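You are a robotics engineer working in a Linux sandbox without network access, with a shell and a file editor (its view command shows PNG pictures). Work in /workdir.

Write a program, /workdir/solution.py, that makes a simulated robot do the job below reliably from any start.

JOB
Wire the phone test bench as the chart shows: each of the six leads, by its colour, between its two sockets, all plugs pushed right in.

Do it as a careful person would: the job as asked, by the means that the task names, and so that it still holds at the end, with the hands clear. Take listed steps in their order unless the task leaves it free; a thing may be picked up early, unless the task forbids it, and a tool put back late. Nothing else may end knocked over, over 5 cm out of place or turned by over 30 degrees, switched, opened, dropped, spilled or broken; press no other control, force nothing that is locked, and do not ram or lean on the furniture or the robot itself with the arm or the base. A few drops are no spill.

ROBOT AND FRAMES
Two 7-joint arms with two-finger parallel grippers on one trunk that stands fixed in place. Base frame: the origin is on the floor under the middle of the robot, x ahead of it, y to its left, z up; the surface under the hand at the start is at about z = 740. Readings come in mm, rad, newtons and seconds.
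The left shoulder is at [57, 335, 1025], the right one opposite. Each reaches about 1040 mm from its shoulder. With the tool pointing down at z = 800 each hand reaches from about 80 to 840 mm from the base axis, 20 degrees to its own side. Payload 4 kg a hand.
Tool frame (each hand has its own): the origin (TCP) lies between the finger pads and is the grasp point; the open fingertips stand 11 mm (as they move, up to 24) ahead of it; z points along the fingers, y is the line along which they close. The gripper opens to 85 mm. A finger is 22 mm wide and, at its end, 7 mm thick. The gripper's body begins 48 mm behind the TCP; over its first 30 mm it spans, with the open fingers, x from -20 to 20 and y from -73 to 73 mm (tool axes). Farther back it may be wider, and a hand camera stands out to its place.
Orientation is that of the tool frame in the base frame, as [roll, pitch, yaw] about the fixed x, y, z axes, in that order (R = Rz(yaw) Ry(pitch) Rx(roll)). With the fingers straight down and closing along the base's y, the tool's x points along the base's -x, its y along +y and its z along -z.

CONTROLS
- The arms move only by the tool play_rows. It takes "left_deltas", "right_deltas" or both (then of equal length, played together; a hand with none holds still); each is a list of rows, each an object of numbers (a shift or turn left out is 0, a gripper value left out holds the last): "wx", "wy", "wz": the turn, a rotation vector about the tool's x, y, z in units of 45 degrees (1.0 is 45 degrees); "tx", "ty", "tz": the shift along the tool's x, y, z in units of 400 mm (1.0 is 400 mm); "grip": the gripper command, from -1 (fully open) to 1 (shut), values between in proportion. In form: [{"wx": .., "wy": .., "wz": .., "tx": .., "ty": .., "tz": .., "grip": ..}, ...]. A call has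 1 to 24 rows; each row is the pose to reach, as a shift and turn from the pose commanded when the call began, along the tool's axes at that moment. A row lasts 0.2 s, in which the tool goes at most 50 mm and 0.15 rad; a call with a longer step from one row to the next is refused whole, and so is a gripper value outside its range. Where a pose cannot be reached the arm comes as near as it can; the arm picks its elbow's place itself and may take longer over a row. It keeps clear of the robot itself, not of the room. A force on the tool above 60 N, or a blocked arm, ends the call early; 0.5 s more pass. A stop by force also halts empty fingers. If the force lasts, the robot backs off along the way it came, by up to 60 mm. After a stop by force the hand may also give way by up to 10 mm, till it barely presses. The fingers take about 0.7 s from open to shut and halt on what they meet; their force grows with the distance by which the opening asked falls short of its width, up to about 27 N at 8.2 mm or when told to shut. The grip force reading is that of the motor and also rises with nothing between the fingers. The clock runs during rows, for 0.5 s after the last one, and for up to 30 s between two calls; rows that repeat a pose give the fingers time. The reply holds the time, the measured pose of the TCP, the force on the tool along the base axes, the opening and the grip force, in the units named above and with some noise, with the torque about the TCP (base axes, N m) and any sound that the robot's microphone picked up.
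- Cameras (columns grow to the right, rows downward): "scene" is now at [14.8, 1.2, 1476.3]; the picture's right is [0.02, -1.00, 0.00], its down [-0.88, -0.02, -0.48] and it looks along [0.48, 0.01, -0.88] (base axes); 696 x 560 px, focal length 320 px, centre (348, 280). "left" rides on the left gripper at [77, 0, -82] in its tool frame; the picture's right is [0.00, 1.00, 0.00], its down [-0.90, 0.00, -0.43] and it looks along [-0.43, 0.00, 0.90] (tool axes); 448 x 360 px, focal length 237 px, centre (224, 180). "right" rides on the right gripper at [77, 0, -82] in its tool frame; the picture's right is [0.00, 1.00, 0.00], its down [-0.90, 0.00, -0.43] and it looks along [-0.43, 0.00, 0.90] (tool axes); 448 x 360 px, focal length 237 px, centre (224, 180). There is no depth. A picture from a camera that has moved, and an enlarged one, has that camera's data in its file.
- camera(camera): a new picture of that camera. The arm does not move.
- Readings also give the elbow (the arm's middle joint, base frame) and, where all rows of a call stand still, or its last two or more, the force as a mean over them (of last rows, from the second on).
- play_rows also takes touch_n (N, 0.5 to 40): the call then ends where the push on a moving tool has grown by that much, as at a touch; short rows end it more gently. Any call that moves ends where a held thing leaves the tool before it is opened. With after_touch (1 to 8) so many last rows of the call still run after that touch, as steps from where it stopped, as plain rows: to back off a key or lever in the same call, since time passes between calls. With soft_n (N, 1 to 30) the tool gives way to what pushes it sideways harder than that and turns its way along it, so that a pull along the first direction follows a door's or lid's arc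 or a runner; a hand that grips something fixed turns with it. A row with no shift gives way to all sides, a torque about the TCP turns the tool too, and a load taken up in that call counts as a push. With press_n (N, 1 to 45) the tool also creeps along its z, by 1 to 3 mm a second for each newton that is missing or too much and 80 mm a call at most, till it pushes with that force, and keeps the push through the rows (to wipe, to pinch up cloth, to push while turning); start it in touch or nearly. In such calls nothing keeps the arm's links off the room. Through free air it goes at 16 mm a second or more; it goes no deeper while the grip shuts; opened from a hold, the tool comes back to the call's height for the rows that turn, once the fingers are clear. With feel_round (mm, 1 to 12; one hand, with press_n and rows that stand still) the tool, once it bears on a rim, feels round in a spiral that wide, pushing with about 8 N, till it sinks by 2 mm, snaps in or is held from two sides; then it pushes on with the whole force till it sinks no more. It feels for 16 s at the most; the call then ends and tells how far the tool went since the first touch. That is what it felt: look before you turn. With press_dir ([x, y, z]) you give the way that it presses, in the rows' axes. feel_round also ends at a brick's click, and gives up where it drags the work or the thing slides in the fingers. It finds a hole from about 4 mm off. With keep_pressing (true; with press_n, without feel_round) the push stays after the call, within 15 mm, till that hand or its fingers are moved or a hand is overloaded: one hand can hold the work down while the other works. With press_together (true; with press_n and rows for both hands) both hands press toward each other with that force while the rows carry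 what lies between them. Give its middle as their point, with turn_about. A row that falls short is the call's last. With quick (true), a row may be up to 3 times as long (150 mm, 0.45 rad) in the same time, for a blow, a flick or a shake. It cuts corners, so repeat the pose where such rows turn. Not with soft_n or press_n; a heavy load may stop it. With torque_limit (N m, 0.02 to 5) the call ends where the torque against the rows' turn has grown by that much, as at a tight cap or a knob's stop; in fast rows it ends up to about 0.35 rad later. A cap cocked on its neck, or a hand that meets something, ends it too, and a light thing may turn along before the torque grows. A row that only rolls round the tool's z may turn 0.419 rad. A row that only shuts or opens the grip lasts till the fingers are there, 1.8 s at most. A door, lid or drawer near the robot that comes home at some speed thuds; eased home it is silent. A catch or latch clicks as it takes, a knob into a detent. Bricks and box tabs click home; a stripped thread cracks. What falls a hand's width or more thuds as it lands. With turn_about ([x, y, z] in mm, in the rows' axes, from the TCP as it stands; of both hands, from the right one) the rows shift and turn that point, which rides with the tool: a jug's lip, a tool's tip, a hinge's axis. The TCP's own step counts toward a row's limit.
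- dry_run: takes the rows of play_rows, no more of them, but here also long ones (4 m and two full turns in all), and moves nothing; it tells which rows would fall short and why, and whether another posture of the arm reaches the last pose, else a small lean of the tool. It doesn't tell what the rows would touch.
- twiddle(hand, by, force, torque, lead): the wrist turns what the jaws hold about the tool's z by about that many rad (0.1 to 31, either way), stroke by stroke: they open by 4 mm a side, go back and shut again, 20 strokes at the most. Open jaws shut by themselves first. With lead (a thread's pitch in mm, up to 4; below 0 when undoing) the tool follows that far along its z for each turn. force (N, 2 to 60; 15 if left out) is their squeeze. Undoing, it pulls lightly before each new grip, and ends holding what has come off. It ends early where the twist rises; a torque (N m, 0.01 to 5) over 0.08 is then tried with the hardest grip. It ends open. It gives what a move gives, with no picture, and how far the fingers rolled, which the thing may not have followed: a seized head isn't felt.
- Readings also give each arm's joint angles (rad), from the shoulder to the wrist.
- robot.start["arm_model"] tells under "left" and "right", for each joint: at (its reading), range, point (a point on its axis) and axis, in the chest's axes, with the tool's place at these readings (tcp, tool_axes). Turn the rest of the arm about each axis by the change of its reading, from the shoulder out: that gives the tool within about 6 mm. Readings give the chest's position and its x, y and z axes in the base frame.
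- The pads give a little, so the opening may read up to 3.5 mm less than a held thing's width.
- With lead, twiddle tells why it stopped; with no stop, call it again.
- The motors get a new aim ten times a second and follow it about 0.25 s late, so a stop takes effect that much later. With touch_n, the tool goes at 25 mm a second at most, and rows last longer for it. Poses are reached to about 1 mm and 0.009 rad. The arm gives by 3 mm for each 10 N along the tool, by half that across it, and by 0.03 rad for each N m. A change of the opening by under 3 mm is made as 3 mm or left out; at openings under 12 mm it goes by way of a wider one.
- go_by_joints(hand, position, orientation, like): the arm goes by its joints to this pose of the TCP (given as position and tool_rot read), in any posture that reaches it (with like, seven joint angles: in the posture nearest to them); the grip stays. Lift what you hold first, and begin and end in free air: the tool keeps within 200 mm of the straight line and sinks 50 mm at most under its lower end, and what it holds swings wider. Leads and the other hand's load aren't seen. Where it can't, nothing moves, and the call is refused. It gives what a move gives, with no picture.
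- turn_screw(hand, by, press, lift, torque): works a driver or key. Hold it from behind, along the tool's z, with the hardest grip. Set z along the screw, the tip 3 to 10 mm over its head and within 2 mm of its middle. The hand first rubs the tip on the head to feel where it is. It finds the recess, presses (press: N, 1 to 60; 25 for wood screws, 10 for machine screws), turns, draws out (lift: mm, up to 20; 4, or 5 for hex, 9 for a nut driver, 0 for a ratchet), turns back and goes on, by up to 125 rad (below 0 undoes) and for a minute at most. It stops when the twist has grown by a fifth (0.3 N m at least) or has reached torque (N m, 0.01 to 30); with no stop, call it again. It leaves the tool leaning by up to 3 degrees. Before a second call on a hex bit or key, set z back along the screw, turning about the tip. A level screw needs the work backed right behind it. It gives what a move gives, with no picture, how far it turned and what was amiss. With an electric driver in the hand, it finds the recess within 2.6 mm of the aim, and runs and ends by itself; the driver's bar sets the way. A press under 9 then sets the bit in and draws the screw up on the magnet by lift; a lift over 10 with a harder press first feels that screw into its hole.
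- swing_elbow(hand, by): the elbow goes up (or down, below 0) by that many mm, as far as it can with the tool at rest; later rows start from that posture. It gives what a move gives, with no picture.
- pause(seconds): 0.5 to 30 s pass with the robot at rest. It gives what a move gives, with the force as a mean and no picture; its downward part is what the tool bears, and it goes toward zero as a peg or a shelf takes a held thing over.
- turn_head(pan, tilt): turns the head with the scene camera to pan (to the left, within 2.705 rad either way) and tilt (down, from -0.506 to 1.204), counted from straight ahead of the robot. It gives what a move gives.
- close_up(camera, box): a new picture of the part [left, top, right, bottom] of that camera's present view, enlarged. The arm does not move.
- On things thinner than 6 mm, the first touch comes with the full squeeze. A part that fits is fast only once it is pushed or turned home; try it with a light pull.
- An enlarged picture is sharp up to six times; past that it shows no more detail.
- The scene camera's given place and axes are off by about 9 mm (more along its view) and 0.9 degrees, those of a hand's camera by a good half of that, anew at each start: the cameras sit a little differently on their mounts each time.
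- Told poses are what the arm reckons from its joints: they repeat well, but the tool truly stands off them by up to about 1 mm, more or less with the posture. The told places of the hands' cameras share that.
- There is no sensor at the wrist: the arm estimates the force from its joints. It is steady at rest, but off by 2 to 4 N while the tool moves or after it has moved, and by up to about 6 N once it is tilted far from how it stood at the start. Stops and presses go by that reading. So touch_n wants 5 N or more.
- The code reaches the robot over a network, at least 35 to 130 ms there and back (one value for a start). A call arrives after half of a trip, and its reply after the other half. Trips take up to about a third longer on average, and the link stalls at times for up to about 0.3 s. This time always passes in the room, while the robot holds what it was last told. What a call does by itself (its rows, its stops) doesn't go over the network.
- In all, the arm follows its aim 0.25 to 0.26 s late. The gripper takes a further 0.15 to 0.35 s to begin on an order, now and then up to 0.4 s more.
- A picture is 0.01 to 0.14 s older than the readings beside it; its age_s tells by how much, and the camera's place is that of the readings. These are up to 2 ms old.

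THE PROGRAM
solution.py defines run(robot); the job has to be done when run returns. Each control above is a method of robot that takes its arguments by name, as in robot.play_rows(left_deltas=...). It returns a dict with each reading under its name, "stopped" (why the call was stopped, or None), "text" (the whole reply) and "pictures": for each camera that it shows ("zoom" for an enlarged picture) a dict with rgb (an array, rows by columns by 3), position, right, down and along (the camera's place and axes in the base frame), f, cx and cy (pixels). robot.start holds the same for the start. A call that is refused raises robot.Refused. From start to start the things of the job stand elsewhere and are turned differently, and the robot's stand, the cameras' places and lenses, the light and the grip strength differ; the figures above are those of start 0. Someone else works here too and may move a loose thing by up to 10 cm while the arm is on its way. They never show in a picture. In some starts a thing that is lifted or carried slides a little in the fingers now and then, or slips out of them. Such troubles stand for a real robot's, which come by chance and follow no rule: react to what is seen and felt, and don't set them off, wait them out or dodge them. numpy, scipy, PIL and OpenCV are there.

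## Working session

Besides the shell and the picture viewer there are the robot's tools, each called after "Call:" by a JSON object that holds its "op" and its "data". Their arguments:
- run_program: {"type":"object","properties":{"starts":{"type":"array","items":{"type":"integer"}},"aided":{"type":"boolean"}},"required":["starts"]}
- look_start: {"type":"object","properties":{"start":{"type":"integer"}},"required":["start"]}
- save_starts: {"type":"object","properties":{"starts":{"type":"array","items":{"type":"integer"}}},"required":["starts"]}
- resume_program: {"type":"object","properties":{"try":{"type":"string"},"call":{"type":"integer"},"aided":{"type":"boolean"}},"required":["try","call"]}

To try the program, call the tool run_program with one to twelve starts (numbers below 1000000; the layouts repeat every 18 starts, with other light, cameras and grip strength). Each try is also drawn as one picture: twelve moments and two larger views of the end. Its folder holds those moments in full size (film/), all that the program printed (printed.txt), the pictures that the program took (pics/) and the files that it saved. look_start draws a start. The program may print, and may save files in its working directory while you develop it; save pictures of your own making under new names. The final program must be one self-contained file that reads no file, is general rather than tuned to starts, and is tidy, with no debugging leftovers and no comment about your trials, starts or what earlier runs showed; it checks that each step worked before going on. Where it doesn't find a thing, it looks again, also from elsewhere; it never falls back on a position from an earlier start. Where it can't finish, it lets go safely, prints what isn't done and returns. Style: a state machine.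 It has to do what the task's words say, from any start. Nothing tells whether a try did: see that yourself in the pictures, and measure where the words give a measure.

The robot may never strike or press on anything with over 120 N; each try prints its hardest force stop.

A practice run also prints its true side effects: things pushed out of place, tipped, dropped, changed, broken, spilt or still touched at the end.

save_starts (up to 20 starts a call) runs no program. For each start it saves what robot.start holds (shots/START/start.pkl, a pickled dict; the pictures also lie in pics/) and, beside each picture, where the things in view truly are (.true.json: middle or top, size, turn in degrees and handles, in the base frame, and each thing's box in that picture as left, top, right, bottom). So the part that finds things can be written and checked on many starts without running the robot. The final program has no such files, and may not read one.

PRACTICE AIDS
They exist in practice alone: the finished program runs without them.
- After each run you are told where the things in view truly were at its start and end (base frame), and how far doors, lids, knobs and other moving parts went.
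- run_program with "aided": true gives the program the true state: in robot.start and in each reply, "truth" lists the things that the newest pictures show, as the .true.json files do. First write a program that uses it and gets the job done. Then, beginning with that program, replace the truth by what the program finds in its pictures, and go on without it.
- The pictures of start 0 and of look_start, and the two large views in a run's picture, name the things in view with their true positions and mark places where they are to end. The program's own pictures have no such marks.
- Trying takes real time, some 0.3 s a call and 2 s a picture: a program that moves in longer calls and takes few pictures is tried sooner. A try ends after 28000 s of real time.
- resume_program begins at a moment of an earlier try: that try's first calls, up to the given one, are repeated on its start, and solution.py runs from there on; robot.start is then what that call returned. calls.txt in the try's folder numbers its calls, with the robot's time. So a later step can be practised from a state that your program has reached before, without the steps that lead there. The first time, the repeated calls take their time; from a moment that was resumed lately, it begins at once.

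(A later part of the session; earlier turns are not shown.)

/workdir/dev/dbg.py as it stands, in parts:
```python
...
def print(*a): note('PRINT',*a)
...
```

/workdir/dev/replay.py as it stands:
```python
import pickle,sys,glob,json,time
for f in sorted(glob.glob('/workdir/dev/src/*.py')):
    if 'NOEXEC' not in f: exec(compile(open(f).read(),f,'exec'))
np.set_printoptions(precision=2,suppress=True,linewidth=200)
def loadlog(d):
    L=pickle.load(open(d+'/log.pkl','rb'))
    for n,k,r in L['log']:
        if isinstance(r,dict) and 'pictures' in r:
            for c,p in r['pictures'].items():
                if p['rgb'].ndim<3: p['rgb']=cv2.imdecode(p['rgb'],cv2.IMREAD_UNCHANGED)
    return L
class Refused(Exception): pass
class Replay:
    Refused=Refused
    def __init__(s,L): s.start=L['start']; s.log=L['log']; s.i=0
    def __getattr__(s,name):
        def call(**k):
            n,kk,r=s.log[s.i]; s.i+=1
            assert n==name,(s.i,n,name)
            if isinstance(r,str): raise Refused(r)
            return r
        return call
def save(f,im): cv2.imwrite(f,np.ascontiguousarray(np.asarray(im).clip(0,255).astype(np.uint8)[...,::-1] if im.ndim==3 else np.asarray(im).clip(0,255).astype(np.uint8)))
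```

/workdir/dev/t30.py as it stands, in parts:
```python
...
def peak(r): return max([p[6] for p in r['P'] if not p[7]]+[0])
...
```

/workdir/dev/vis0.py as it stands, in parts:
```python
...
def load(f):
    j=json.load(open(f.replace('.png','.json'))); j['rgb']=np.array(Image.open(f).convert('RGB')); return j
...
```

```bash
cd /workdir/dev; python3 sm.py 017 -b; cat t30.py
```

```text
# 017_start18
red sup.plus l45 c2.4 (-57,396,70) @51 f0.86 LAY(-176,21;0,35) p2(-1.9) tilt -1.2 10.9 10.3 P-0.2/14N
yel pho.plus l45 c1.1 (-80,-133,-95) @145 f0.85 LAY(-169,27;0,35) p2(0.1) P-0.4/18N
blu tes.out r45 c1.7 (-131,27,95) @324 f0.8 h3.0/.48 p2(-0.3) P-0.5/15N
unplug blue call 366 659.7 regrip 15.9 LAY(-179,-335;0,0) p2(0.2) P-0.5/18N
blu pho.usb r61 c4.0 (-160,-367,-145) @408 HI f0.86 rim-1.9 p3(-2.5) tilt -3.4 3.3 3.7 P0.5/14N
bla sup.minu r45 c1.4 (-196,269,110) @581 f0.6 h1.7/.24 p2(-0.0) P-1.9/27N? !stop@624 P-5.7/27N !END 12 1141.3 2026 cpu 48
  seen: 
# 017_start19
red sup.plus r45 c1.3 (-99,443,100) @51 f0.89 LAY(-154,-2;0,-35) p2(-1.1) P-0.2/16N
yel pho.plus r45 c2.2 (-89,-206,-90) @138 f0.93 LAY(-169,27;0,35) p2(-0.8) P0.0/17N
whi sup.usb r37 c1.8 (-56,-19,90) @226 f0.93 LAY(-164,-115;0,-70) p2(-0.4) P-0.2/18N
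blu pho.usb r61 c3.2 (-128,-397,-125) @356 HI f0.76 p2(-0.9) P1.7/24N? h-1.8/.51 tilt -5 4.4 5.6 P1.0/24N
gre sup.eart l30 c2.6 (-113,143,-140) @453 f0.71 pi-0.22/0.57 p2(-2.0) tilt -1.3 11.4 10.8 P0.2/17N
bla sup.minu l45 c1.4 (-227,398,95) @494 f0.28 pi-0.22/0.19 !the black plug is not where it was seen 501
bla sup.minu r45 c1.3 (-207,270,110) @549 f0.75 p2(-0.7) P-0.1/16N !END 12 1015.3 1786 cpu 40
  seen: met.in -0.6/.34, pho.usb 1.8/.81
# 017_start20
red met.in l45 c1.3 (-121,52,-90) @51 f0.88 LAY(-195,161;0,0) p3(-3.3) tilt -3.9 11.8 11.2 P0.3/16N
red sup.plus l30 c3.9 (-169,190,165) @103 f0.9 pi-0.12/0.63 !stop@117 !stop@left !stop@left
unplug red call 124 229.2 regrip 11.2 LAY(-128,229;0,0) rim1.2 p5(0.7) P-0.2/16N
yel met.out r37 c2.6 (-82,175,90) @218 f0.92 h1.8/.45 LAY(-169,-259;0,-35) p2(-0.7) P-0.1/16N
blu pho.usb r45 c1.3 (-96,-378,-95) @406 HI f0.87 LAY(-179,-120;0,70) p2(-0.3) P0.4/16N
gre sup.eart l45 c1.3 (-134,145,-90) @496 f0.83 h-1.7/.32 p2(-1.1) P10.9/18N? tilt -5 13.2 12.8 P11.1/19N? tilt 10 11.0 11.1 P10.2/19N? h-2.5/.49 !the green plug does not snap into supply earth 537
gre ear.poin l45 c1.4 (-69,444,60) @550 f0.84 p3(-3.0) tilt -3.3 11.4 10.6 P0.2/16N
unplug green call 597 1069.6 regrip 10.9 LAY(-163,198;0,0) p4(0.9) P-0.5/17N
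unplug green call 646 1172.0 regrip 10.9 LAY(-204,276;0,0) p2(0.0) P-0.2/15N
unplug green call 688 1264.4 regrip 10.9 LAY(-194,421;0,35) s.47 p4(0.5) P0.1/17N
unplug green call 736 1365.2 regrip 11.2 LAY(-173,359;0,0) s.31 rim3.7 p2(-0.3) P-4.3/21N? h-8.0/.38 !the green plug has slid back between the fingers 775
bla sup.minu l45 c1.6 (-210,267,110) @832 f0.61 p2(0.0) P-1.3/28N? h-5.2/.26 !the black plug has slid back between the fingers 877
gre ear.poin l45 c1.4 (-81,433,115) @932 f0.74 pi-0.3/0.51 LAY(-194,421;0,35) p3(-2.5) tilt -2.2 11.4 10.8 P0.0/17N
unplug green call 983 1837.5 regrip 12.9 LAY(-163,198;0,0) rim1.3 p3(-3.2) tilt -3.7 12.1 11.4 P-0.8/28N
unplug green call 1033 1947.0 regrip 12.9 h-2.5/.59 LAY(-204,276;0,-35) rim2.2 p2(-1.1) P-0.6/25N
gre sup.eart l30 c3.3 (-162,272,150) @1078 f0.86 z7.04 pi0.09/0.71 p2(-1.8) tilt -1.0 11.1 10.6 P0.1/16N !END 12 2132.1 3618 cpu 67
  seen: sup.usb 0.0/.34, ear.poi -0.2/.37
# 017_start22
red met.in l45 c1.2 (-115,127,-105) @51 f0.79 z7.59 LAY(-176,187;0,35) p2(-0.2) P0.1/16N
yel pho.plus r45 c2.0 (-80,-147,-95) @140 HI f0.88 LAY(-132,48;0,35) rim-1.0 p5(-4.4) tilt -5.9 11.4 10.8 P0.6/17N
whi sup.usb r45 c1.2 (-165,66,90) @239 f0.9 h2.6/.07 p2(-0.9) P-0.3/16N
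blu tes.out r53 c1.8 (-126,-23,100) @325 f0.7 h1.8/.6 LAY(-179,-335;0,35) rim-1.1 p2(-1.3) P-0.4/16N
blu pho.usb r53 c2.1 (-161,-359,-145) @372 HI f0.85 rim-1.5 p3(-3.2) tilt -5.1 3.9 3.8 P0.2/15N
bla sup.minu r45 c1.7 (-204,395,85) @419 f0.75 p8(-0.8) P0.1/16N
bla pho.minu r45 c1.9 (-182,-261,-85) @479 f0.72 p3(-2.8) tilt -2.9 11.0 8.8 P0.2/20N
gre sup.eart l45 c1.3 (-224,138,-100) @525 f0.78 h2.0/.22 p6(-4.2) tilt -5.6 11.9 11.3 P0.1/16N
gre ear.poin l37 c2.6 (-110,401,165) @579 f0.8 pi-0.22/0.51 p2(-1.9) tilt -1.1 11.3 10.8 P0.1/17N !END 12 1061.8 1918 cpu 35
  seen: sup.usb 1.7/.3
# 017_start26
red met.in l45 c1.2 (-134,121,-100) @51 HI f0.94 LAY(-154,210;0,35) p2(-1.3) P-0.2/17N
yel pho.plus l45 c1.2 (-82,-239,-85) @140 f0.9 LAY(-132,48;0,35) p2(-1.0) P0.1/15N
yel met.out r45 c1.3 (-123,88,115) @189 f0.9 h2.0/.45 p2(-1.2) P-0.9/28N
whi sup.usb r45 c1.2 (-151,26,95) @235 HI f0.94 LAY(-196,-90;0,70) p2(-1.0) P-0.5/15N
unplug blue call 368 657.6 regrip 16.0 LAY(-205,-308;0,0) p2(-1.3) P-0.1/18N
gre sup.eart l45 c1.7 (-150,170,-135) @490 HI f0.85 pi-0.38/0.16 h2.3/.44 p5(-4.3) tilt -5.8 11.6 10.4 P0.3/17N
bla pho.minu l45 c1.6 (-196,-321,-105) @583 f0.63 p2(-1.0) P-0.8/21N !END 12 1116.2 1942 cpu 46
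  seen: 
# 017_start27
yel pho.plus r45 c1.3 (-69,-221,-90) @51 f0.92 h2.2/.4 LAY(-132,48;0,0) rim-1.6 p2(-2.5) tilt -2.2 11.1 10.3 P-0.1/15N
red sup.plus l37 c2.3 (-86,342,95) @144 f0.88 LAY(-128,-21;0,0) p2(-1.7) P0.0/17N
unplug red call 190 366.9 regrip 10.9 LAY(-176,21;0,0) p5(0.0) P-0.1/15N
bla pho.minu r45 c1.6 (-176,-287,-85) @540 f0.74 h2.2/.27 rim-1.9 p2(-2.7) tilt -2.6 11.3 10.8 P-0.0/16N
bla sup.minu r45 c1.3 (-200,273,110) @583 f0.77 p2(-0.7) P-0.3/19N !END 12 1076.6 1877 cpu 36
  seen: 
import sys,glob,re,numpy as np
rows=[]
for d in sorted(sum([glob.glob(f'/workdir/runs/{a}*') for a in sys.argv[1:]],[])):
    cur=None
    for l in open(d+'/notes.txt'):
        w=l.split(); v=[float(x) for x in re.findall(r'-?\d+\.?\d*',l)]
        if l.startswith('=='):
            cur=dict(id=d[-11:].replace('_start',':').strip('/')+' '+w[1][:3]+' '+w[2][:3]+'.'+w[3][:3]+' '+(w[4][0]+w[5] if w[1]!='unplug' else ''),P=[],done=False,off=None,tilt=0,z=None,pi=0,slide=0); rows.append(cur)
        elif cur is None or cur['done']: continue
        elif l.startswith('  fine'): cur['z']=v[2]; cur['pi']=v[3]
        elif l.startswith('  hold'):
            if cur['P']: cur['done']=True
            else: cur['gap']=v[7]; cur['slide']+=v[0]; cur['F']=v[8:11]
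        elif l.startswith('  rim'): cur['rim']=v[0]
        elif l.startswith('  found'): cur['off']=v[2]
        elif l.startswith('  tilt') and not cur['P']: cur['tilt']=v[0]
        elif l.startswith('  push'): cur['P'].append(v+[w[-1]=='True'])
rows=[r for r in rows if r['P'] and r['id'].split()[1] not in('whi','blu') and r['id'].split()[2][:3] not in ('whi','blu')]
def peak(r): return max([p[6] for p in r['P'] if not p[7]]+[0])
rows.sort(key=peak)
print('n',len(rows),'rolled',sum(r['gap']>12 for r in rows))
for lo,hi in ((0,14),(14,16),(16,18)):
    R=[r for r in rows if lo<peak(r)<=hi]; print(lo,hi,len(R),'rolled',sum(r['gap']>12 for r in R),'off',np.round(np.mean([r['off'] for r in R if r['off'] is not None]),1),'drift',np.round(np.mean([[p for p in r['P'] if not p[7]][-1][2:6] for r in R],0),1))
for r in rows:
    if peak(r)>18:
        p=[p for p in r['P'] if p[6]<17.5 and not p[7]][-1]
        print(r['id'].ljust(24),'gap',r['gap'],'z',r['z'],'pi',r['pi'],'slide',round(r['slide'],1),'rim',r['rim'],'off',r['off'],'tilt',r['tilt'],'peak',peak(r),'at17',p[1:6],r['P'][-1][7])
```

```bash
cd /workdir/dev; python3 t30.py 016 017; grep -n -A60 '== black supply minus' ../runs/017_start18/notes.txt | cut -c1-170 | head -70
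```

```text
n 91 rolled 19
0 14 9 rolled 2 off -1.1 drift [ 0.1 -0.1 -2.6  0.3]
14 16 32 rolled 2 off -1.4 drift [-0.  -0.2 -2.7 -0.3]
16 18 29 rolled 5 off -1.3 drift [ 0.  -0.4 -2.9  0.1]
017:20 gre sup.ear l45   gap 10.9 z 5.55 pi 0.0 slide -1.8 rim 0.86 off -1.1 tilt 0 peak 18.1 at17 [-11.54, -0.04, -3.17, 1.0, 2.6] False
017:19 yel met.out r45   gap 11.2 z 5.53 pi -0.03 slide 1.0 rim 1.24 off 0.2 tilt 0 peak 18.2 at17 [-4.08, -0.05, -0.61, -2.9, -2.7] True
016:13 gre sup.ear l45   gap 11.1 z 5.79 pi -0.0 slide -1.9 rim 2.43 off None tilt -1.9 peak 18.5 at17 [-4.58, 0.23, -0.45, -3.7, -0.2] True
017:18 red met.in l37    gap 11.1 z 6.27 pi -0.01 slide 0.5 rim 0.22 off 0.9 tilt 0 peak 18.8 at17 [-3.94, 0.29, -0.98, -2.6, 0.2] True
017:20 bla sup.min l37   gap 11.2 z 5.37 pi -0.01 slide 0.5 rim 0.06 off -1.7 tilt 0 peak 18.9 at17 [-4.38, 0.01, -0.05, -3.4, 1.7] True
016:3 bla pho.min r45    gap 11.2 z 5.3 pi 0.01 slide 0.5 rim 0.52 off None tilt 0 peak 19.3 at17 [-4.67, -0.09, -0.74, -3.5, -1.3] True
017:27 bla sup.min r45   gap 12.8 z 6.46 pi 0.01 slide 1.4 rim -0.7 off -0.7 tilt 0 peak 19.3 at17 [-4.35, -0.08, -0.93, -2.6, -2.1] True
017:27 red met.in l45    gap 12.8 z 7.38 pi 0.02 slide 1.0 rim 0.05 off -0.6 tilt 0 peak 19.9 at17 [-4.11, 0.7, -1.24, -3.4, 2.1] True
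017:22 bla pho.min r45   gap 10.7 z 5.16 pi 0.01 slide -0.3 rim -0.52 off -2.8 tilt -2.9 peak 20.1 at17 [-6.43, 0.06, -0.32, -2.1, -0.5] True
016:3 gre ear.poi l45    gap 11.2 z 5.57 pi -0.03 slide 0.1 rim -0.1 off None tilt 0 peak 20.2 at17 [-4.48, -0.35, -0.74, -4.2, 1.1] True
017:20 unp gre.cal       gap 10.9 z None pi 0 slide -0.1 rim 3.68 off -0.3 tilt 0 peak 20.6 at17 [-1.65, -0.09, -1.48, -3.3, 0.3] False
017:26 bla pho.min l45   gap 12.7 z 6.46 pi -0.01 slide 0.8 rim 0.57 off -1.0 tilt 0 peak 20.8 at17 [-5.31, 0.31, 0.04, -2.9, 2.5] True
016:5 bla pho.min r45    gap 12.8 z 5.99 pi -0.02 slide 0.8 rim 0.26 off None tilt 0 peak 22.5 at17 [-7.26, -0.07, 0.28, -5.4, -5.5] True
017:20 unp gre.cal       gap 12.9 z None pi 0 slide -1.7 rim 2.22 off -1.1 tilt 0 peak 25.2 at17 [-6.71, 0.05, 0.12, -5.8, 0.1] True
017:20 yel pho.plu r37   gap 12.9 z 5.84 pi -0.01 slide -0.1 rim -0.59 off -1.1 tilt 0 peak 25.5 at17 [-4.6, -0.35, -0.96, -2.3, -0.3] True
017:18 bla sup.min r45   gap 12.7 z 6.44 pi -0.0 slide 1.8 rim 0.58 off -0.0 tilt 0 peak 26.6 at17 [-6.43, -0.18, -0.61, -2.9, -2.9] True
016:3 red met.in l37     gap 12.9 z 10.31 pi -0.02 slide 0.8 rim -0.31 off None tilt 0 peak 26.9 at17 [-4.97, 0.54, -0.73, -2.9, 3.3] True
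017:26 yel met.out r45   gap 10.8 z 6.18 pi 0.0 slide 1.8 rim 0.29 off -1.2 tilt 0 peak 27.5 at17 [-6.63, -0.09, -0.11, -3.2, -2.5] True
017:20 unp gre.cal       gap 12.9 z None pi 0 slide 0.1 rim 1.29 off -3.2 tilt -3.7 peak 27.6 at17 [-6.84, -0.08, -0.36, -0.9, 0.1] True
017:20 bla sup.min l45   gap 12.9 z 6.72 pi -0.02 slide 0.1 rim 0.31 off 0.0 tilt 0 peak 28.2 at17 [-5.04, 0.36, -1.5, -4.3, 2.0] False
016:13 yel met.out r45   gap 11.1 z 6.11 pi -0.17 slide 0.6 rim 0.57 off None tilt 0 peak 29.2 at17 [-6.9, -0.0, -0.49, -4.7, -2.6] True
255:== black supply minus right 45 1.4 [-195.58  269.29    5.5 ] 110 floor 0.8 call 581 1063.0
256-  fine [-197.12  267.04    6.44] [-0.    0.51  0.86] 0.6 moved [-1.54 -2.24  0.94] flat 6.354280518872542 0.59
257-  grip 45 1.4 12.7 [ 0.61 -0.67 -0.  ] 0.52 None [ 5.92  0.   32.83]
258-  hold [ 1.74  0.26 -0.01  0.   -0.   -0.  ] 0.24 12.7 [-0.8  1.1 -2.1]
259-  hold [ 0.03  1.08  0.02 -0.02 -0.02 -0.21] 0.63 12.7 [-2.6  0.3  0.3]
260-  socket [-0.69 -0.02 -0.  ] 0.97
261-  rim 0.58 [-3.4 -0.3  5.8]
262-  poke 4.0 3.83 [-3.7 -0.4  2.8]
263-  poke 6.5 4.54 [-2.6 -0.1  4.5]
264-  found 0 0.0 -0.0
265-  push 1.0 [-6.47 -0.13 -0.48] [-1.6 -2.7  8. ] False
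266-  push -0.5 [-6.49 -0.12 -0.41] [-2.1 -3.3 10.6] False
267-  push -2.0 [-6.53 -0.11 -0.46] [-2.4 -3.7 11.8] False
268-  push -3.5 [-6.49 -0.08 -0.55] [-2.5 -2.6 14. ] False
269-  push -5.0 [-6.43 -0.18 -0.61] [-2.9 -2.9 15.3] False
270-  push -6.5 [-6.4  -0.31 -0.73] [-3.4 -3.6 17.5] False
271-  push -8.0 [-6.32 -0.33 -0.76] [-2.4 -3.4 18.6] False
272-  push -9.5 [-6.06 -0.53 -0.92] [-2.6 -3.9 19.7] False
273-  push -11.0 [-5.22 -0.32 -1.41] [-2.2 -2.9 20.9] False
274-  push -12.5 [-4.52 -0.52 -1.61] [-2.5 -2.8 21.4] False
275-  push -14.0 [-4.06 -0.38 -1.76] [-3.  -3.2 22.2] False
276-  push -15.5 [-3.26 -0.35 -1.67] [-3.  -3.8 23.6] False
277-  push -17.0 [-2.7  -0.01 -1.62] [-2.3 -4.  24.4] False
278-  push -18.5 [-1.44 -0.11 -2.08] [-2.6 -4.6 25. ] False
279-  push -20.0 [-0.47 -0.12 -2.04] [-2.3 -3.4 25.7] False
280-  push -21.5 [ 0.83  0.18 -1.94] [-2.8 -3.2 26.6] False
281-  push -23.0 [ 1.93  0.09 -1.64] [-2.7 -3.2 26.3] False
282-PRINT    stopped 624 play_rows stopped in row 2 (right hand): the force on the tool passed its limit at 60 N (the readings are from after the stop); the commanded pos
283-  push -24.5 [ 5.66  0.12 -0.84] [ 0.8 -0.1  0.9] True
284-  withdraw [-0.71  0.    0.71] None [-1.4  0.7 -0.3]
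285-  seated supply plus -0.2 0.55 0.39 [(-0.2, 0.55), (2.7, 0.38), (5.7, 0.33)]
286-  seated meter in 0.2 0.73 0.39 [(0.2, 0.73), (2.7, 0.54), (4.7, 0.49)]
287-  seated phone plus 0.3 0.63 0.34 [(0.3, 0.63), (0.7, 0.65), (5.0, 0.38)]
288-  seated meter out 0.3 0.66 0.47 [(0.3, 0.66), (2.8, 0.45), (4.7, 0.42)]
289-  seated tester in -0.2 0.96 0.6 [(-0.2, 0.96), (0.6, 0.75), (5.3, 0.47)]
290-  seated supply usb 0.6 0.42 0.6 [(0.6, 0.42), (0.9, 0.41), (5.4, 0.21)]
291-  seated tester out -0.6 0.82 0.45 [(-0.6, 0.82), (0.4, 0.61), (4.9, 0.38)]
292-  seated phone usb 0.1 0.88 0.52 [(0.1, 0.88), (2.2, 0.58), (6.4, 0.49)]
293-  seated supply earth 0.2 0.69 0.37 [(0.2, 0.69), (2.7, 0.49), (6.5, 0.46)]
294-  seated earth point -0.1 0.47 0.32 [(-0.1, 0.47), (2.9, 0.34), (6.2, 0.27)]
295-  seated phone minus 0.6 0.66 0.39 [(0.6, 0.66), (2.4, 0.54), (6.0, 0.51)]
296-  seated supply minus 1.0 0.61 0.37 [(1.0, 0.61), (1.5, 0.62), (6.3, 0.38)]
297-PRINT All twelve plugs are in.
298-END 12 1141.3 2026 cpu 48
```

```bash
cd /workdir/dev; awk '/== green supply earth/{f=1} f' ../runs/017_start20/notes.txt | grep -E '^(==|plugs|TROUBLE|  free|  lay|  regrip|  fine|  grip|  replanned)' | cut -c1-200
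```

```text
== green supply earth left 45 1.3 [-133.63  145.12    5.5 ] -90 floor 0.8 call 496 906.4
  fine [-131.56  144.76    5.55] [0.   0.01 1.  ] 0.83 moved [ 2.07 -0.36  0.05] flat 5.512542325551408 0.83
  grip 45 1.3 10.9 [-0.99 -0.19 -0.  ] 0.97 None [ 5.54 -0.   33.52]
  free [-121.03  418.69    5.5 ] 125 [27.82 26.65]
TROUBLE the green plug does not snap into supply earth 537
plugs {}
== green earth point left 45 1.4 [-68.61 444.33   5.5 ] 60 floor 0.8 call 550 988.6
  fine [-69.5  447.35   3.38] [-0.    0.04  1.  ] 0.84 moved [-0.89  3.01 -2.12] flat 3.5433807866304505 0.85
  grip 45 1.4 11.2 [ 0.38 -1.56 -0.  ] 0.9 None [ 4.    0.   35.06]
  free [-130.29  165.42    5.5 ] -100 [25.03 27.82]
plugs {'green': [[-109.0, 172.0, 6.0, 180, 0.91]]}
== unplug green call 597 1069.6
  regrip 10.9
  lay [-162.78  198.41    5.  ] 0 0 607
plugs {'green': [[-105.0, 202.0, 6.0, 150, 0.89]]}
== unplug green call 646 1172.0
  regrip 10.9
  lay [-204.27  276.43    5.  ] 0 0 656
plugs {'green': [[-67.0, 270.0, 6.0, 90, 0.9]]}
== unplug green call 688 1264.4
  regrip 10.9
  lay [-194.13  421.43    5.  ] 0 35 698
plugs {'green': [[-49.0, 349.0, 5.0, 175, 0.8]]}
== unplug green call 736 1365.2
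  regrip 11.2
  lay [-173.3   359.36    5.  ] 0 0 746
TROUBLE the green plug has slid back between the fingers 775
plugs {}
== black phone minus right 45 1.3 [-206.46 -248.08    5.5 ] -85 floor 0.8 call 788 1469.6
  fine [-207.22 -247.31    4.74] [ 0.01 -0.1   0.99] 0.61 moved [-0.75  0.78 -0.76] flat 4.823988161378793 0.68
  grip 45 1.3 10.9 [-0.39  0.03 -0.  ] 0.97 None [ 5.06  0.   33.92]
  free [-201.18  279.67    5.5 ] 110 [27.82 27.82]
plugs {'black': [[-210.0, 267.0, 6.0, 110, 0.78]]}
== black supply minus left 45 1.6 [-210.45  267.24    5.5 ] 110 floor 0.8 call 832 1553.2
  fine [-211.14  267.87    6.72] [-0.02  0.19  0.98] 0.61 moved [-0.7   0.63  1.22] flat 6.960953136829403 0.63
  grip 45 1.7 12.9 [0.87 0.97 0.  ] 0.81 None [ 6.1  -0.   32.42]
TROUBLE the black plug has slid back between the fingers 877
plugs {'black': [[-210.0, 261.0, 6.0, 135, 0.62]]}
== black supply minus left 37 2.4 [-209.54  261.      5.5 ] 135 floor 0.8 call 890 1652.8
  fine [-210.29  263.06    5.37] [-0.01 -0.33  0.94] 0.84 moved [-0.76  2.07 -0.13] flat 5.463967037558746 0.84
  grip 45 2.3 11.2 [0.42 0.47 0.  ] 0.54 None [ 5.05 -0.   33.57]
plugs {}
== green earth point left 45 1.4 [-81.48 432.89   5.5 ] 115 floor 0.8 call 932 1731.9
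  fine [-80.84 432.62   5.17] [-0.3   0.66  0.69] 0.74 moved [ 0.65 -0.26 -0.33] flat 6.317555290994392 0.51
  grip 45 1.4 12.9 [ 1.13 -0.33  0.  ] 0.83 None [ 6.42  0.   32.28]
  free [-43.96 399.69   5.5 ] 75 [6.47 1.48]
  lay [-194.13  421.43    5.  ] 0 35 948
plugs {'green': [[-66.0, 332.0, 6.0, 145, 0.91]]}
== unplug green call 983 1837.5
  regrip 12.9
  lay [-162.78  198.41    5.  ] 0 0 993
plugs {'green': [[-125.0, 209.0, 6.0, 175, 0.86]]}
== unplug green call 1033 1947.0
  regrip 12.9
  lay [-204.27  276.43    5.  ] 0 -35 1043
plugs {'green': [[-162.0, 272.0, 6.0, 150, 0.86]]}
== green supply earth left 30 3.3 [-161.72  272.12    5.5 ] 150 floor 0.8 call 1078 2049.6
  fine [-163.78  270.78    7.04] [0.09 0.06 0.99] 0.86 moved [-2.06 -1.34  1.54] flat 5.863363519130303 0.71
  grip 30 4.3 11.2 [ 0.7   0.66 -0.  ] 0.95 None [ 9.76 -0.   31.35]
```

```bash
cd /workdir/dev; cat pv.py; python3 - <<'E'
import pickle
L=pickle.load(open('../runs/017_start20/log.pkl','rb'))['log']
for i in list(range(590,700)):
    n,k,r=L[i]
    if n in('camera','close_up'): print(i+1,n,k, end=' | ')
E
```

```text
# python3 pv.py run idx idx ... : montage of the pictures at/after those log indices
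exec(open('replay.py').read())
def pics(run,ids,cols=4,out='/tmp/a.png'):
    L=pickle.load(open(glob.glob('/workdir/runs/'+run)[0]+'/log.pkl','rb'))['log']; ims=[]
    for i in ids:
        n=1
        if isinstance(i,tuple): i,n=i
        while n:
            if isinstance(L[i][2],dict) and L[i][0] in('close_up','camera'):
                c,p=list(L[i][2]['pictures'].items())[0]; im=cv2.imdecode(p['rgb'],cv2.IMREAD_UNCHANGED)
                if im.shape[1]==448: im=im[::-1,::-1]
                im=cv2.resize(im,(448,360),interpolation=cv2.INTER_AREA).copy(); cv2.putText(im,f'{run[-2:]}:{i}',(3,14),0,0.5,(255,0,255)); ims.append(im); n-=1
            i+=1
    return ims
def sheet(ims,cols=4,out='/tmp/a.png'):
    while len(ims)%cols: ims.append(ims[0]*0)
    save(out,np.vstack([np.hstack(ims[i:i+cols]) for i in range(0,len(ims),cols)]))
if __name__=='__main__':
    ims=[]
    for a in sys.argv[1:]:
        if 'start' in a: run=a
        else: ims+=pics(run,[tuple(map(int,a.split('+'))) if '+' in a else int(a)])
    sheet(ims)
594 camera {'camera': 'scene'} | 595 close_up {'camera': 'scene', 'box': [179.4, 209.9, 322.0, 324.7]} | 596 close_up {'camera': 'scene', 'box': [407.7, 205.9, 560.3, 328.7]} | 597 close_up {'camera': 'scene', 'box': [297.5, 213.0, 432.3, 321.5]} | 604 close_up {'camera': 'left', 'box': [148.1, 167.7, 307.0, 295.5]} | 606 close_up {'camera': 'left', 'box': [149.3, 166.1, 307.2, 292.9]} | 613 close_up {'camera': 'left', 'box': [147.7, 166.6, 306.2, 294.0]} | 614 close_up {'camera': 'left', 'box': [174.1, 123.1, 279.8, 208.0]} | 643 camera {'camera': 'scene'} | 644 close_up {'camera': 'scene', 'box': [179.4, 209.9, 322.0, 324.7]} | 645 close_up {'camera': 'scene', 'box': [407.7, 205.9, 560.3, 328.7]} | 646 close_up {'camera': 'scene', 'box': [297.5,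 213.0, 432.3, 321.5]} | 653 close_up {'camera': 'left', 'box': [148.0, 165.2, 305.9, 292.2]} | 655 close_up {'camera': 'left', 'box': [147.3, 167.7, 306.3, 295.5]} | 662 close_up {'camera': 'left', 'box': [147.1, 168.2, 306.2, 296.1]} | 663 close_up {'camera': 'left', 'box': [174.0, 126.6, 278.8, 210.9]} | 685 camera {'camera': 'scene'} | 686 close_up {'camera': 'scene', 'box': [179.4, 209.9, 322.0, 324.7]} | 687 close_up {'camera': 'scene', 'box': [407.7, 205.9, 560.3, 328.7]} | 688 close_up {'camera': 'scene', 'box': [297.5, 213.0, 432.3, 321.5]} | 695 close_up {'camera': 'left', 'box': [147.5, 167.0, 306.2, 294.5]} | 697 close_up {'camera': 'left', 'box': [147.3, 168.7, 306.7, 296.8]} | 
```

```bash
cd /workdir/dev; python3 pv.py 017_start20 594 643 685 733 980 1030 1075 547
```

```text
(no output)
```

View /tmp/a.png

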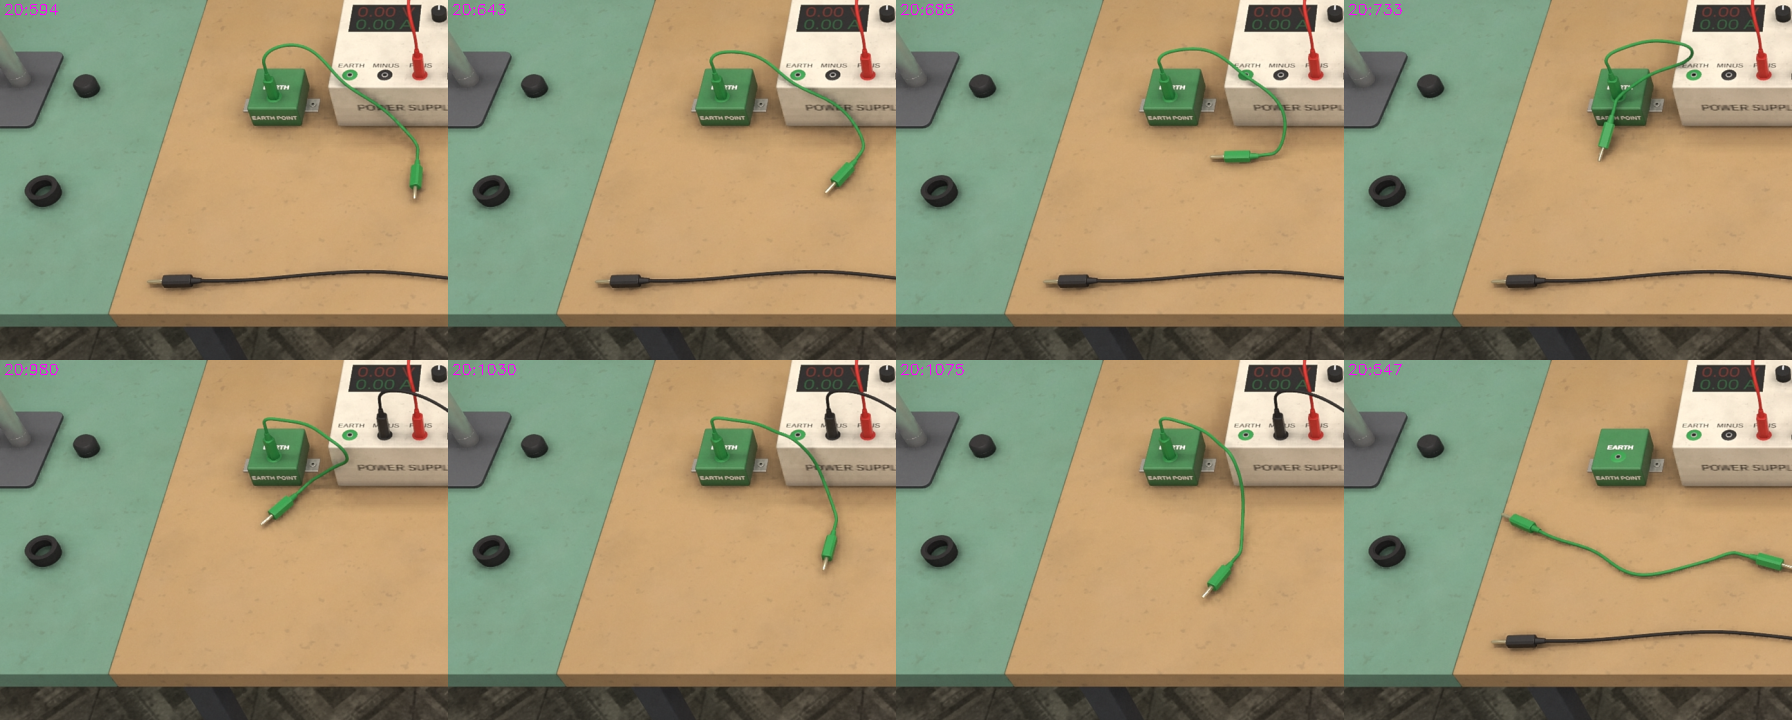

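```bash
cd /workdir/dev; cat > t31.py <<'E'
import sys,glob,re,numpy as np,ast
SY={"earth point":335,"supply earth":245,"supply minus":207,"supply plus":169,"supply usb":128,"meter in":39,"meter out":-9,"tester in":-94,"tester out":-136,"phone plus":-223,"phone minus":-265,"phone usb":-319}
rows=[]
for d in sorted(sum([glob.glob(f'/workdir/runs/{a}*') for a in sys.argv[1:]],[])):
    lay=None; first={}; pend=None
    for l in open(d+'/notes.txt'):
        w=l.split(); v=[float(x) for x in re.findall(r'-?\d+\.?\d*',l)]
        if l.startswith('=='):
            if pend: pend.append(w[1]=='unplug' or w[1]=='tug'); rows.append(pend); pend=None
            lay=None
            if w[1]=='unplug': col=w[2]; sock,arm=first[col]
            elif w[1] not in('tug','doubt'): col=w[1]; sock=w[2]+' '+w[3]; arm=w[4][0]+w[5]; first[col]=(sock,arm)
        elif l.startswith('  lay'): lay=v[:5]
        elif l.startswith('TROUBLE'): lay=None
        elif l.startswith('plugs') and lay:
            P=ast.literal_eval(l[6:]).get(col,[])
            if P:
                p=P[0]; s=np.array([lay[0],lay[1]-SY[sock]]); a=np.array([p[0],p[1]-SY[sock]])
                h=lambda u: np.degrees(np.arctan2(u[1],u[0]))%360
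                pend=[col[:3],sock,arm,d[-11:].replace('_start',':').strip('/'),f'lean {lay[3]:.0f} yaw {lay[4]:4.0f}',f'aim r{np.linalg.norm(s):.0f} h{h(s):.0f} -> r{np.linalg.norm(a):.0f} h{h(a):.0f} x{p[0]:.0f} head{p[3]%360}']
            lay=None
for r in sorted(rows): print(*r[:-1],'BAD' if r[-1] else '')
E
python3 t31.py 014 015 016 017
```

```text
blu phone usb r45 017:20 lean 0 yaw   70 aim r268 h132 -> r277 h127 x-167 head140 
blu phone usb r61 016:5 lean 0 yaw   35 aim r268 h132 -> r251 h126 x-147 head200 
blu tester out l37 016:5 lean 0 yaw  -35 aim r180 h175 -> r129 h181 x-129 head220 
blu tester out r45 016:16 lean 0 yaw  -35 aim r268 h228 -> r274 h235 x-159 head215 
blu tester out r45 017:18 lean 0 yaw    0 aim r268 h228 -> r281 h235 x-160 head215 
blu tester out r53 017:22 lean 0 yaw   35 aim r268 h228 -> r275 h234 x-161 head215 
blu tester out r53 017:26 lean 0 yaw    0 aim r268 h220 -> r269 h228 x-179 head195 
gre earth point l45 017:20 lean 0 yaw    0 aim r212 h220 -> r169 h232 x-105 head150 BAD
gre earth point l45 017:20 lean 0 yaw    0 aim r212 h220 -> r177 h225 x-125 head175 BAD
gre earth point l45 017:20 lean 0 yaw    0 aim r213 h196 -> r93 h224 x-67 head90 BAD
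gre earth point l45 017:20 lean 0 yaw   35 aim r213 h156 -> r51 h164 x-49 head175 BAD
gre earth point l45 017:20 lean 0 yaw   35 aim r213 h156 -> r66 h183 x-66 head145 BAD
gre earth point l45 017:20 lean 0 yaw  -35 aim r213 h196 -> r174 h201 x-162 head150 
red meter in l45 016:13 lean 0 yaw    0 aim r230 h132 -> r244 h123 x-133 head135 
red meter in l45 016:16 lean 0 yaw    0 aim r230 h132 -> r242 h124 x-134 head145 
red meter in l45 017:20 lean 0 yaw    0 aim r230 h148 -> r227 h138 x-169 head165 
red meter in l45 017:22 lean 0 yaw   35 aim r230 h140 -> r224 h129 x-142 head140 
red meter in l45 017:26 lean 0 yaw   35 aim r230 h132 -> r240 h123 x-129 head135 
red supply plus l30 017:20 lean 0 yaw    0 aim r142 h155 -> r143 h140 x-110 head120 
red supply plus l37 017:27 lean 0 yaw    0 aim r229 h236 -> r214 h246 x-87 head235 BAD
red supply plus l37 017:27 lean 0 yaw    0 aim r230 h220 -> r210 h228 x-139 head215 
red supply plus l45 017:18 lean 0 yaw   35 aim r230 h220 -> r190 h224 x-137 head215 
red supply plus r45 016:3 lean 0 yaw    0 aim r230 h220 -> r196 h232 x-120 head205 
red supply plus r45 017:19 lean 0 yaw  -35 aim r230 h228 -> r193 h237 x-105 head225 
whi supply usb r37 017:19 lean 0 yaw  -70 aim r293 h236 -> r296 h240 x-148 head230 
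whi supply usb r45 017:26 lean 0 yaw   70 aim r293 h228 -> r259 h230 x-167 head195 
yel meter out r37 017:20 lean 0 yaw  -35 aim r302 h236 -> r296 h243 x-133 head230 
yel meter out r45 016:16 lean 0 yaw  -35 aim r302 h244 -> r298 h250 x-100 head230 
yel phone plus l45 016:5 lean 0 yaw   35 aim r249 h124 -> r329 h123 x-180 head135 
yel phone plus l45 017:18 lean 0 yaw   35 aim r302 h124 -> r326 h118 x-154 head135 
yel phone plus l45 017:26 lean 0 yaw   35 aim r302 h116 -> r334 h112 x-123 head115 
yel phone plus r45 016:3 lean 0 yaw    0 aim r302 h124 -> r337 h118 x-160 head120 
yel phone plus r45 017:19 lean 0 yaw   35 aim r302 h124 -> r339 h125 x-196 head130 
yel phone plus r45 017:22 lean 0 yaw   35 aim r302 h116 -> r335 h112 x-123 head125 
yel phone plus r45 017:27 lean 0 yaw    0 aim r302 h116 -> r333 h113 x-128 head120 
```

```bash
cd /workdir/dev; cat t13.py; cat replay.py | head -40; python3 t13.py ../runs/017_start18 600 626
```

```text
exec(open('replay.py').read())
L=loadlog(sys.argv[1]); a,b=int(sys.argv[2]),int(sys.argv[3])
prev=None
for i,(n,k,r) in enumerate(L['log']):
    if a<=i<=b and n=='play_rows':
        h='left' if 'left_deltas' in k else 'right'
        row=k[h+'_deltas'][-1]; R=Rotation.from_euler('xyz',r[h+'_tool_rot']).as_matrix()
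        print(i,len(k[h+'_deltas']),R@np.array([row['tx'],row['ty'],row['tz']])*400,np.array(r[h+'_position']),np.degrees(r[h+'_tool_rot']),np.array(r[h+'_wrist_force']),np.array(r[h+'_wrist_torque']),r['clock'])
import pickle,sys,glob,json,time
for f in sorted(glob.glob('/workdir/dev/src/*.py')):
    if 'NOEXEC' not in f: exec(compile(open(f).read(),f,'exec'))
np.set_printoptions(precision=2,suppress=True,linewidth=200)
def loadlog(d):
    L=pickle.load(open(d+'/log.pkl','rb'))
    for n,k,r in L['log']:
        if isinstance(r,dict) and 'pictures' in r:
            for c,p in r['pictures'].items():
                if p['rgb'].ndim<3: p['rgb']=cv2.imdecode(p['rgb'],cv2.IMREAD_UNCHANGED)
    return L
class Refused(Exception): pass
class Replay:
    Refused=Refused
    def __init__(s,L): s.start=L['start']; s.log=L['log']; s.i=0
    def __getattr__(s,name):
        def call(**k):
            n,kk,r=s.log[s.i]; s.i+=1
            assert n==name,(s.i,n,name)
            if isinstance(r,str): raise Refused(r)
            return r
        return call
def save(f,im): cv2.imwrite(f,np.ascontiguousarray(np.asarray(im).clip(0,255).astype(np.uint8)[...,::-1] if im.ndim==3 else np.asarray(im).clip(0,255).astype(np.uint8)))
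600 6 [-0.   -0.01 -6.  ] [492.  204.1 852. ] [-179.91   44.86  179.91] [-2.1  1.   1.8] [-0.08 -0.02 -0.18] 1099.2
601 6 [ 0.03 -0.01 -5.  ] [492.  204.1 850.7] [-179.91   45.21  179.79] [-3.4 -0.3  5.8] [-0.08 -0.1  -0.23] 1101.0
602 3 [-0.01  0.01  6.08] [492.  203.9 853.6] [-179.91   44.92  179.91] [-2.4  0.5  0.1] [ 0.   -0.25 -0.22] 1102.2
603 3 [ 0.65  4.   -0.  ] [492.2 207.5 852.7] [-179.91   44.92  179.91] [-2.4 -0.9  0.5] [ 0.15 -0.21 -0.07] 1103.4
604 7 [-0.01 -0.02 -6.5 ] [491.5 208.1 847. ] [-179.79   44.81  179.91] [-3.7 -0.4  2.8] [ 0.01  0.13 -0.09] 1105.5
605 4 [-1.04  0.06 -2.5 ] [491.8 207.7 846.2] [-179.91   45.09  179.79] [-2.6 -0.1  4.5] [-0.02  0.02 -0.11] 1106.9
606 6 [ 0.53 -0.37 -8.5 ] [492.1 207.8 841.1] [-180.02   45.44  179.68] [-4.2 -2.4  8.3] [-0.06 -0.09 -0.09] 1108.7
607 2 [ 0.02 -0.04 -1.5 ] [492.  207.8 841.1] [179.97  45.49 179.62] [-4.7 -3.  10.9] [-0.09 -0.09 -0.1 ] 1109.8
608 2 [ 0.02 -0.16 -1.5 ] [492.  207.8 841.1] [-180.02   45.61  179.62] [-5.  -3.4 12.1] [-0.08 -0.1  -0.11] 1110.8
609 2 [ 0.02 -0.24 -1.5 ] [492.  207.7 841. ] [179.79  45.78 179.51] [-5.1 -2.3 14.3] [-0.07 -0.16 -0.11] 1111.8
610 2 [ 0.03 -0.02 -1.5 ] [492.  207.8 840.9] [179.79  45.89 179.51] [-5.5 -2.6 15.6] [-0.08 -0.19 -0.11] 1112.8
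611 2 [-0.05 -0.07 -1.5 ] [492.  207.9 840.8] [179.68  46.12 179.39] [-6.  -3.3 17.8] [-0.11 -0.23 -0.13] 1113.9
612 2 [-0.15 -0.21 -1.5 ] [492.  207.9 840.7] [179.62  46.18 179.34] [-5.  -3.1 18.9] [-0.09 -0.26 -0.11] 1115.0
613 2 [ 0.04 -0.17 -1.5 ] [492.1 208.1 840.4] [179.62  46.29 179.34] [-5.2 -3.6 20. ] [-0.1  -0.28 -0.12] 1116.1
614 2 [ 0.02 -0.27 -1.5 ] [492.5 207.8 839.5] [179.39  46.47 179.22] [-4.8 -2.6 21.2] [-0.1  -0.33 -0.12] 1117.1
615 2 [ 0.04 -0.07 -1.5 ] [492.7 208.  838.8] [179.39  46.47 179.22] [-5.1 -2.5 21.7] [-0.14 -0.37 -0.16] 1118.2
616 2 [ 0.04 -0.05 -1.5 ] [492.8 207.9 838.3] [179.39  46.58 179.11] [-5.6 -2.9 22.5] [-0.13 -0.41 -0.16] 1119.2
617 2 [-0.06 -0.13 -1.5 ] [492.7 207.8 837.5] [179.28  46.58 179.11] [-5.6 -3.5 23.9] [-0.11 -0.36 -0.1 ] 1120.2
618 2 [-0.05 -0.25 -1.5 ] [492.6 207.5 836.9] [179.28  46.7  178.99] [-4.9 -3.7 24.7] [-0.11 -0.42 -0.07] 1121.2
619 2 [ 0.05 -0.29 -1.5 ] [493.  207.6 835.6] [179.28  46.81 178.99] [-5.2 -4.3 25.3] [-0.08 -0.48 -0.08] 1122.3
620 2 [ 0.03 -0.4  -1.5 ] [492.9 207.5 834.6] [179.11  46.93 178.99] [-4.9 -3.1 26. ] [-0.04 -0.43 -0.05] 1123.3
621 2 [ 0.05 -0.16 -1.5 ] [492.8 207.2 833.3] [179.11  46.93 178.99] [-5.4 -2.9 26.9] [-0.05 -0.45 -0.05] 1124.3
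622 2 [-0.01 -0.12 -1.5 ] [492.5 207.3 832.2] [179.11  46.93 178.99] [-5.3 -2.9 26.6] [-0.08 -0.49 -0.08] 1125.3
623 2 [ 0.   -0.13 -1.5 ] [491.9 207.3 828.6] [179.39  46.52 179.39] [-1.8  0.2  1.2] [-0.07 -0.18 -0.08] 1126.4
624 2 [0.03 0.34 0.55] [492.9 207.3 829. ] [179.39  45.21 179.28] [-1.  -0.1  1.2] [ 0.02 -0.3  -0.03] 1127.5
625 1 [0. 0. 0.] [491.5 208.  828.9] [179.39  45.21 179.28] [-2.3 -0.5  1.5] [ 0.03 -0.17 -0.05] 1128.5
626 8 [-30.19  -0.95  32.39] [461.9 206.7 861.3] [179.74  45.21 179.51] [-1.3  0.1 -0.9] [-0.03 -0.19 -0.18] 1131.4
```

```bash
cd /workdir/dev; cat > t32.py <<'E'
exec(open('t30.py').read().split("print('n'")[0])
sel=rows[::6]+[r for r in rows if peak(r)>20]
for r in sel:
    print(r['id'].ljust(24),r['gap'],'rim',r['rim'],' '.join(f"{-p[1]:.1f}@{p[6]:.0f}"+('*' if p[7] else '') for p in r['P']))
E
python3 t32.py 016 017
```

```text
017:18 gre ear.poi l45   10.8 rim 0.76 5.2@8 4.7@10 4.2@13 0.1@6* -0.2@9* -0.1@12* -0.2@16*
017:18 red sup.plu l45   11.1 rim 0.51 5.4@8 4.9@10 4.4@12 4.1@14 -0.2@9* -0.2@12* -0.2@14*
017:20 yel met.out r37   11.2 rim -0.42 5.7@8 5.3@10 5.1@11 4.7@13 4.4@14 4.2@15 -0.1@11* -0.1@13* -0.1@14* -0.1@16*
016:13 bla pho.min r45   12.7 rim 1.62 5.7@8 5.2@10 5.2@11 4.8@12 4.4@14 3.9@15 0.1@11* 0.1@13* 0.2@15*
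017:20 unp gre.cal       10.9 rim 0.77 5.6@8 5.3@10 5.1@11 4.7@12 4.1@13 4.0@15 -0.2@11* -0.2@14*
017:20 gre ear.poi l45   11.2 rim -0.25 7.0@10 6.8@11 6.1@11 5.0@13 4.9@14 4.1@16 0.2@13* 0.2@16*
017:20 unp red.cal       10.9 rim 1.18 5.8@8 5.5@9 5.1@10 4.7@12 4.3@14 4.0@15 4.0@16 -0.1@13* -0.2@15*
016:16 bla sup.min r45   11.2 rim 0.91 5.7@9 5.3@10 5.2@12 4.7@14 4.5@14 4.1@16 -0.1@13* -0.0@14*
017:18 yel met.out r45   10.8 rim -0.89 5.2@11 4.8@13 4.5@15 4.0@16 0.0@12* 0.0@14* -0.0@17*
017:22 yel pho.plu r45   10.7 rim -1.03 6.5@12 6.1@13 5.5@15 4.8@17 0.6@12* 0.6@15*
016:16 red sup.plu r37   11.2 rim -0.49 5.8@10 5.4@11 5.1@13 4.8@14 4.7@15 4.3@17 -0.1@14*
016:13 bla sup.min l45   10.8 rim -0.46 6.4@9 6.0@10 5.7@13 5.4@14 5.0@16 5.0@17 4.8@18 0.1@14* 0.2@16*
016:13 gre sup.ear l45   11.1 rim 2.43 6.9@11 6.3@13 5.9@14 5.4@15 4.6@17 4.4@18 -0.0@14* -0.0@16*
017:22 bla pho.min r45   10.7 rim -0.52 6.9@12 6.6@14 6.4@16 6.0@18 5.3@19 4.1@20 0.2@16*
017:20 yel pho.plu r37   12.9 rim -0.59 5.7@10 5.3@12 5.0@12 4.8@14 4.6@15 4.5@18 4.3@20 4.2@21 3.9@23 3.3@24 2.9@25 2.0@25 2.0@26 -2.2@22*
016:13 yel met.out r45   11.1 rim 0.57 7.1@8 7.1@9 7.0@12 6.9@13 6.9@15 6.9@16 6.7@18 6.7@19 6.6@21 6.5@22 6.5@23 6.4@25 6.2@26 6.0@27 5.6@27 5.3@28 3.9@29 -0.2@26*
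017:22 bla pho.min r45   10.7 rim -0.52 6.9@12 6.6@14 6.4@16 6.0@18 5.3@19 4.1@20 0.2@16*
016:3 gre ear.poi l45    11.2 rim -0.1 5.6@9 5.3@11 5.1@13 5.0@15 4.5@17 4.3@19 4.0@20 -0.4@16*
017:20 unp gre.cal       10.9 rim 3.68 3.2@6 3.0@8 2.8@9 2.5@11 2.1@11 1.9@13 1.8@16 1.6@17 1.5@19 1.5@20 -0.2@20 -1.8@20 -2.6@20 -4.3@21
017:26 bla pho.min l45   12.7 rim 0.57 6.9@8 6.8@9 6.8@11 6.5@12 6.2@14 5.7@15 5.3@17 4.7@18 4.4@20 4.1@21 -0.8@16*
016:5 bla pho.min r45    12.8 rim 0.26 7.3@16 7.0@20 6.1@20 6.0@21 4.6@22 -2.1@11* -2.1@14*
017:20 unp gre.cal       12.9 rim 2.22 6.8@11 6.8@13 6.8@16 6.7@17 6.6@20 6.2@19 5.7@21 5.1@22 4.7@24 4.3@25 -0.6@20*
017:20 yel pho.plu r37   12.9 rim -0.59 5.7@10 5.3@12 5.0@12 4.8@14 4.6@15 4.5@18 4.3@20 4.2@21 3.9@23 3.3@24 2.9@25 2.0@25 2.0@26 -2.2@22*
017:18 bla sup.min r45   12.7 rim 0.58 6.5@8 6.5@11 6.5@12 6.5@14 6.4@15 6.4@18 6.3@19 6.1@20 5.2@21 4.5@21 4.1@22 3.3@24 2.7@24 1.4@25 0.5@26 -0.8@27 -1.9@26 -5.7@1*
016:3 red met.in l37     12.9 rim -0.31 5.7@9 5.2@11 5.1@13 5.0@14 5.0@16 5.0@18 4.8@19 4.8@22 4.8@23 4.6@24 4.2@26 3.1@27 1.6@26 -3.3@23*
017:26 yel met.out r45   10.8 rim 0.29 6.8@12 6.7@14 6.6@17 6.6@19 6.3@21 6.0@23 5.8@25 5.0@26 4.7@28 4.1@28 -0.9@22*
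017:20 unp gre.cal       12.9 rim 1.29 7.3@12 7.2@14 6.8@16 6.5@18 6.0@19 5.8@21 5.5@22 5.4@24 4.9@26 4.5@27 3.8@28 -0.8@24*
017:20 bla sup.min l45   12.9 rim 0.31 5.9@6 5.6@7 5.5@8 5.3@11 5.3@11 5.3@14 5.2@16 5.0@17 4.9@19 4.6@20 4.3@23 3.5@24 2.6@26 2.1@27 1.9@28 0.5@28 0.1@28 -1.3@28
016:13 yel met.out r45   11.1 rim 0.57 7.1@8 7.1@9 7.0@12 6.9@13 6.9@15 6.9@16 6.7@18 6.7@19 6.6@21 6.5@22 6.5@23 6.4@25 6.2@26 6.0@27 5.6@27 5.3@28 3.9@29 -0.2@26*
```

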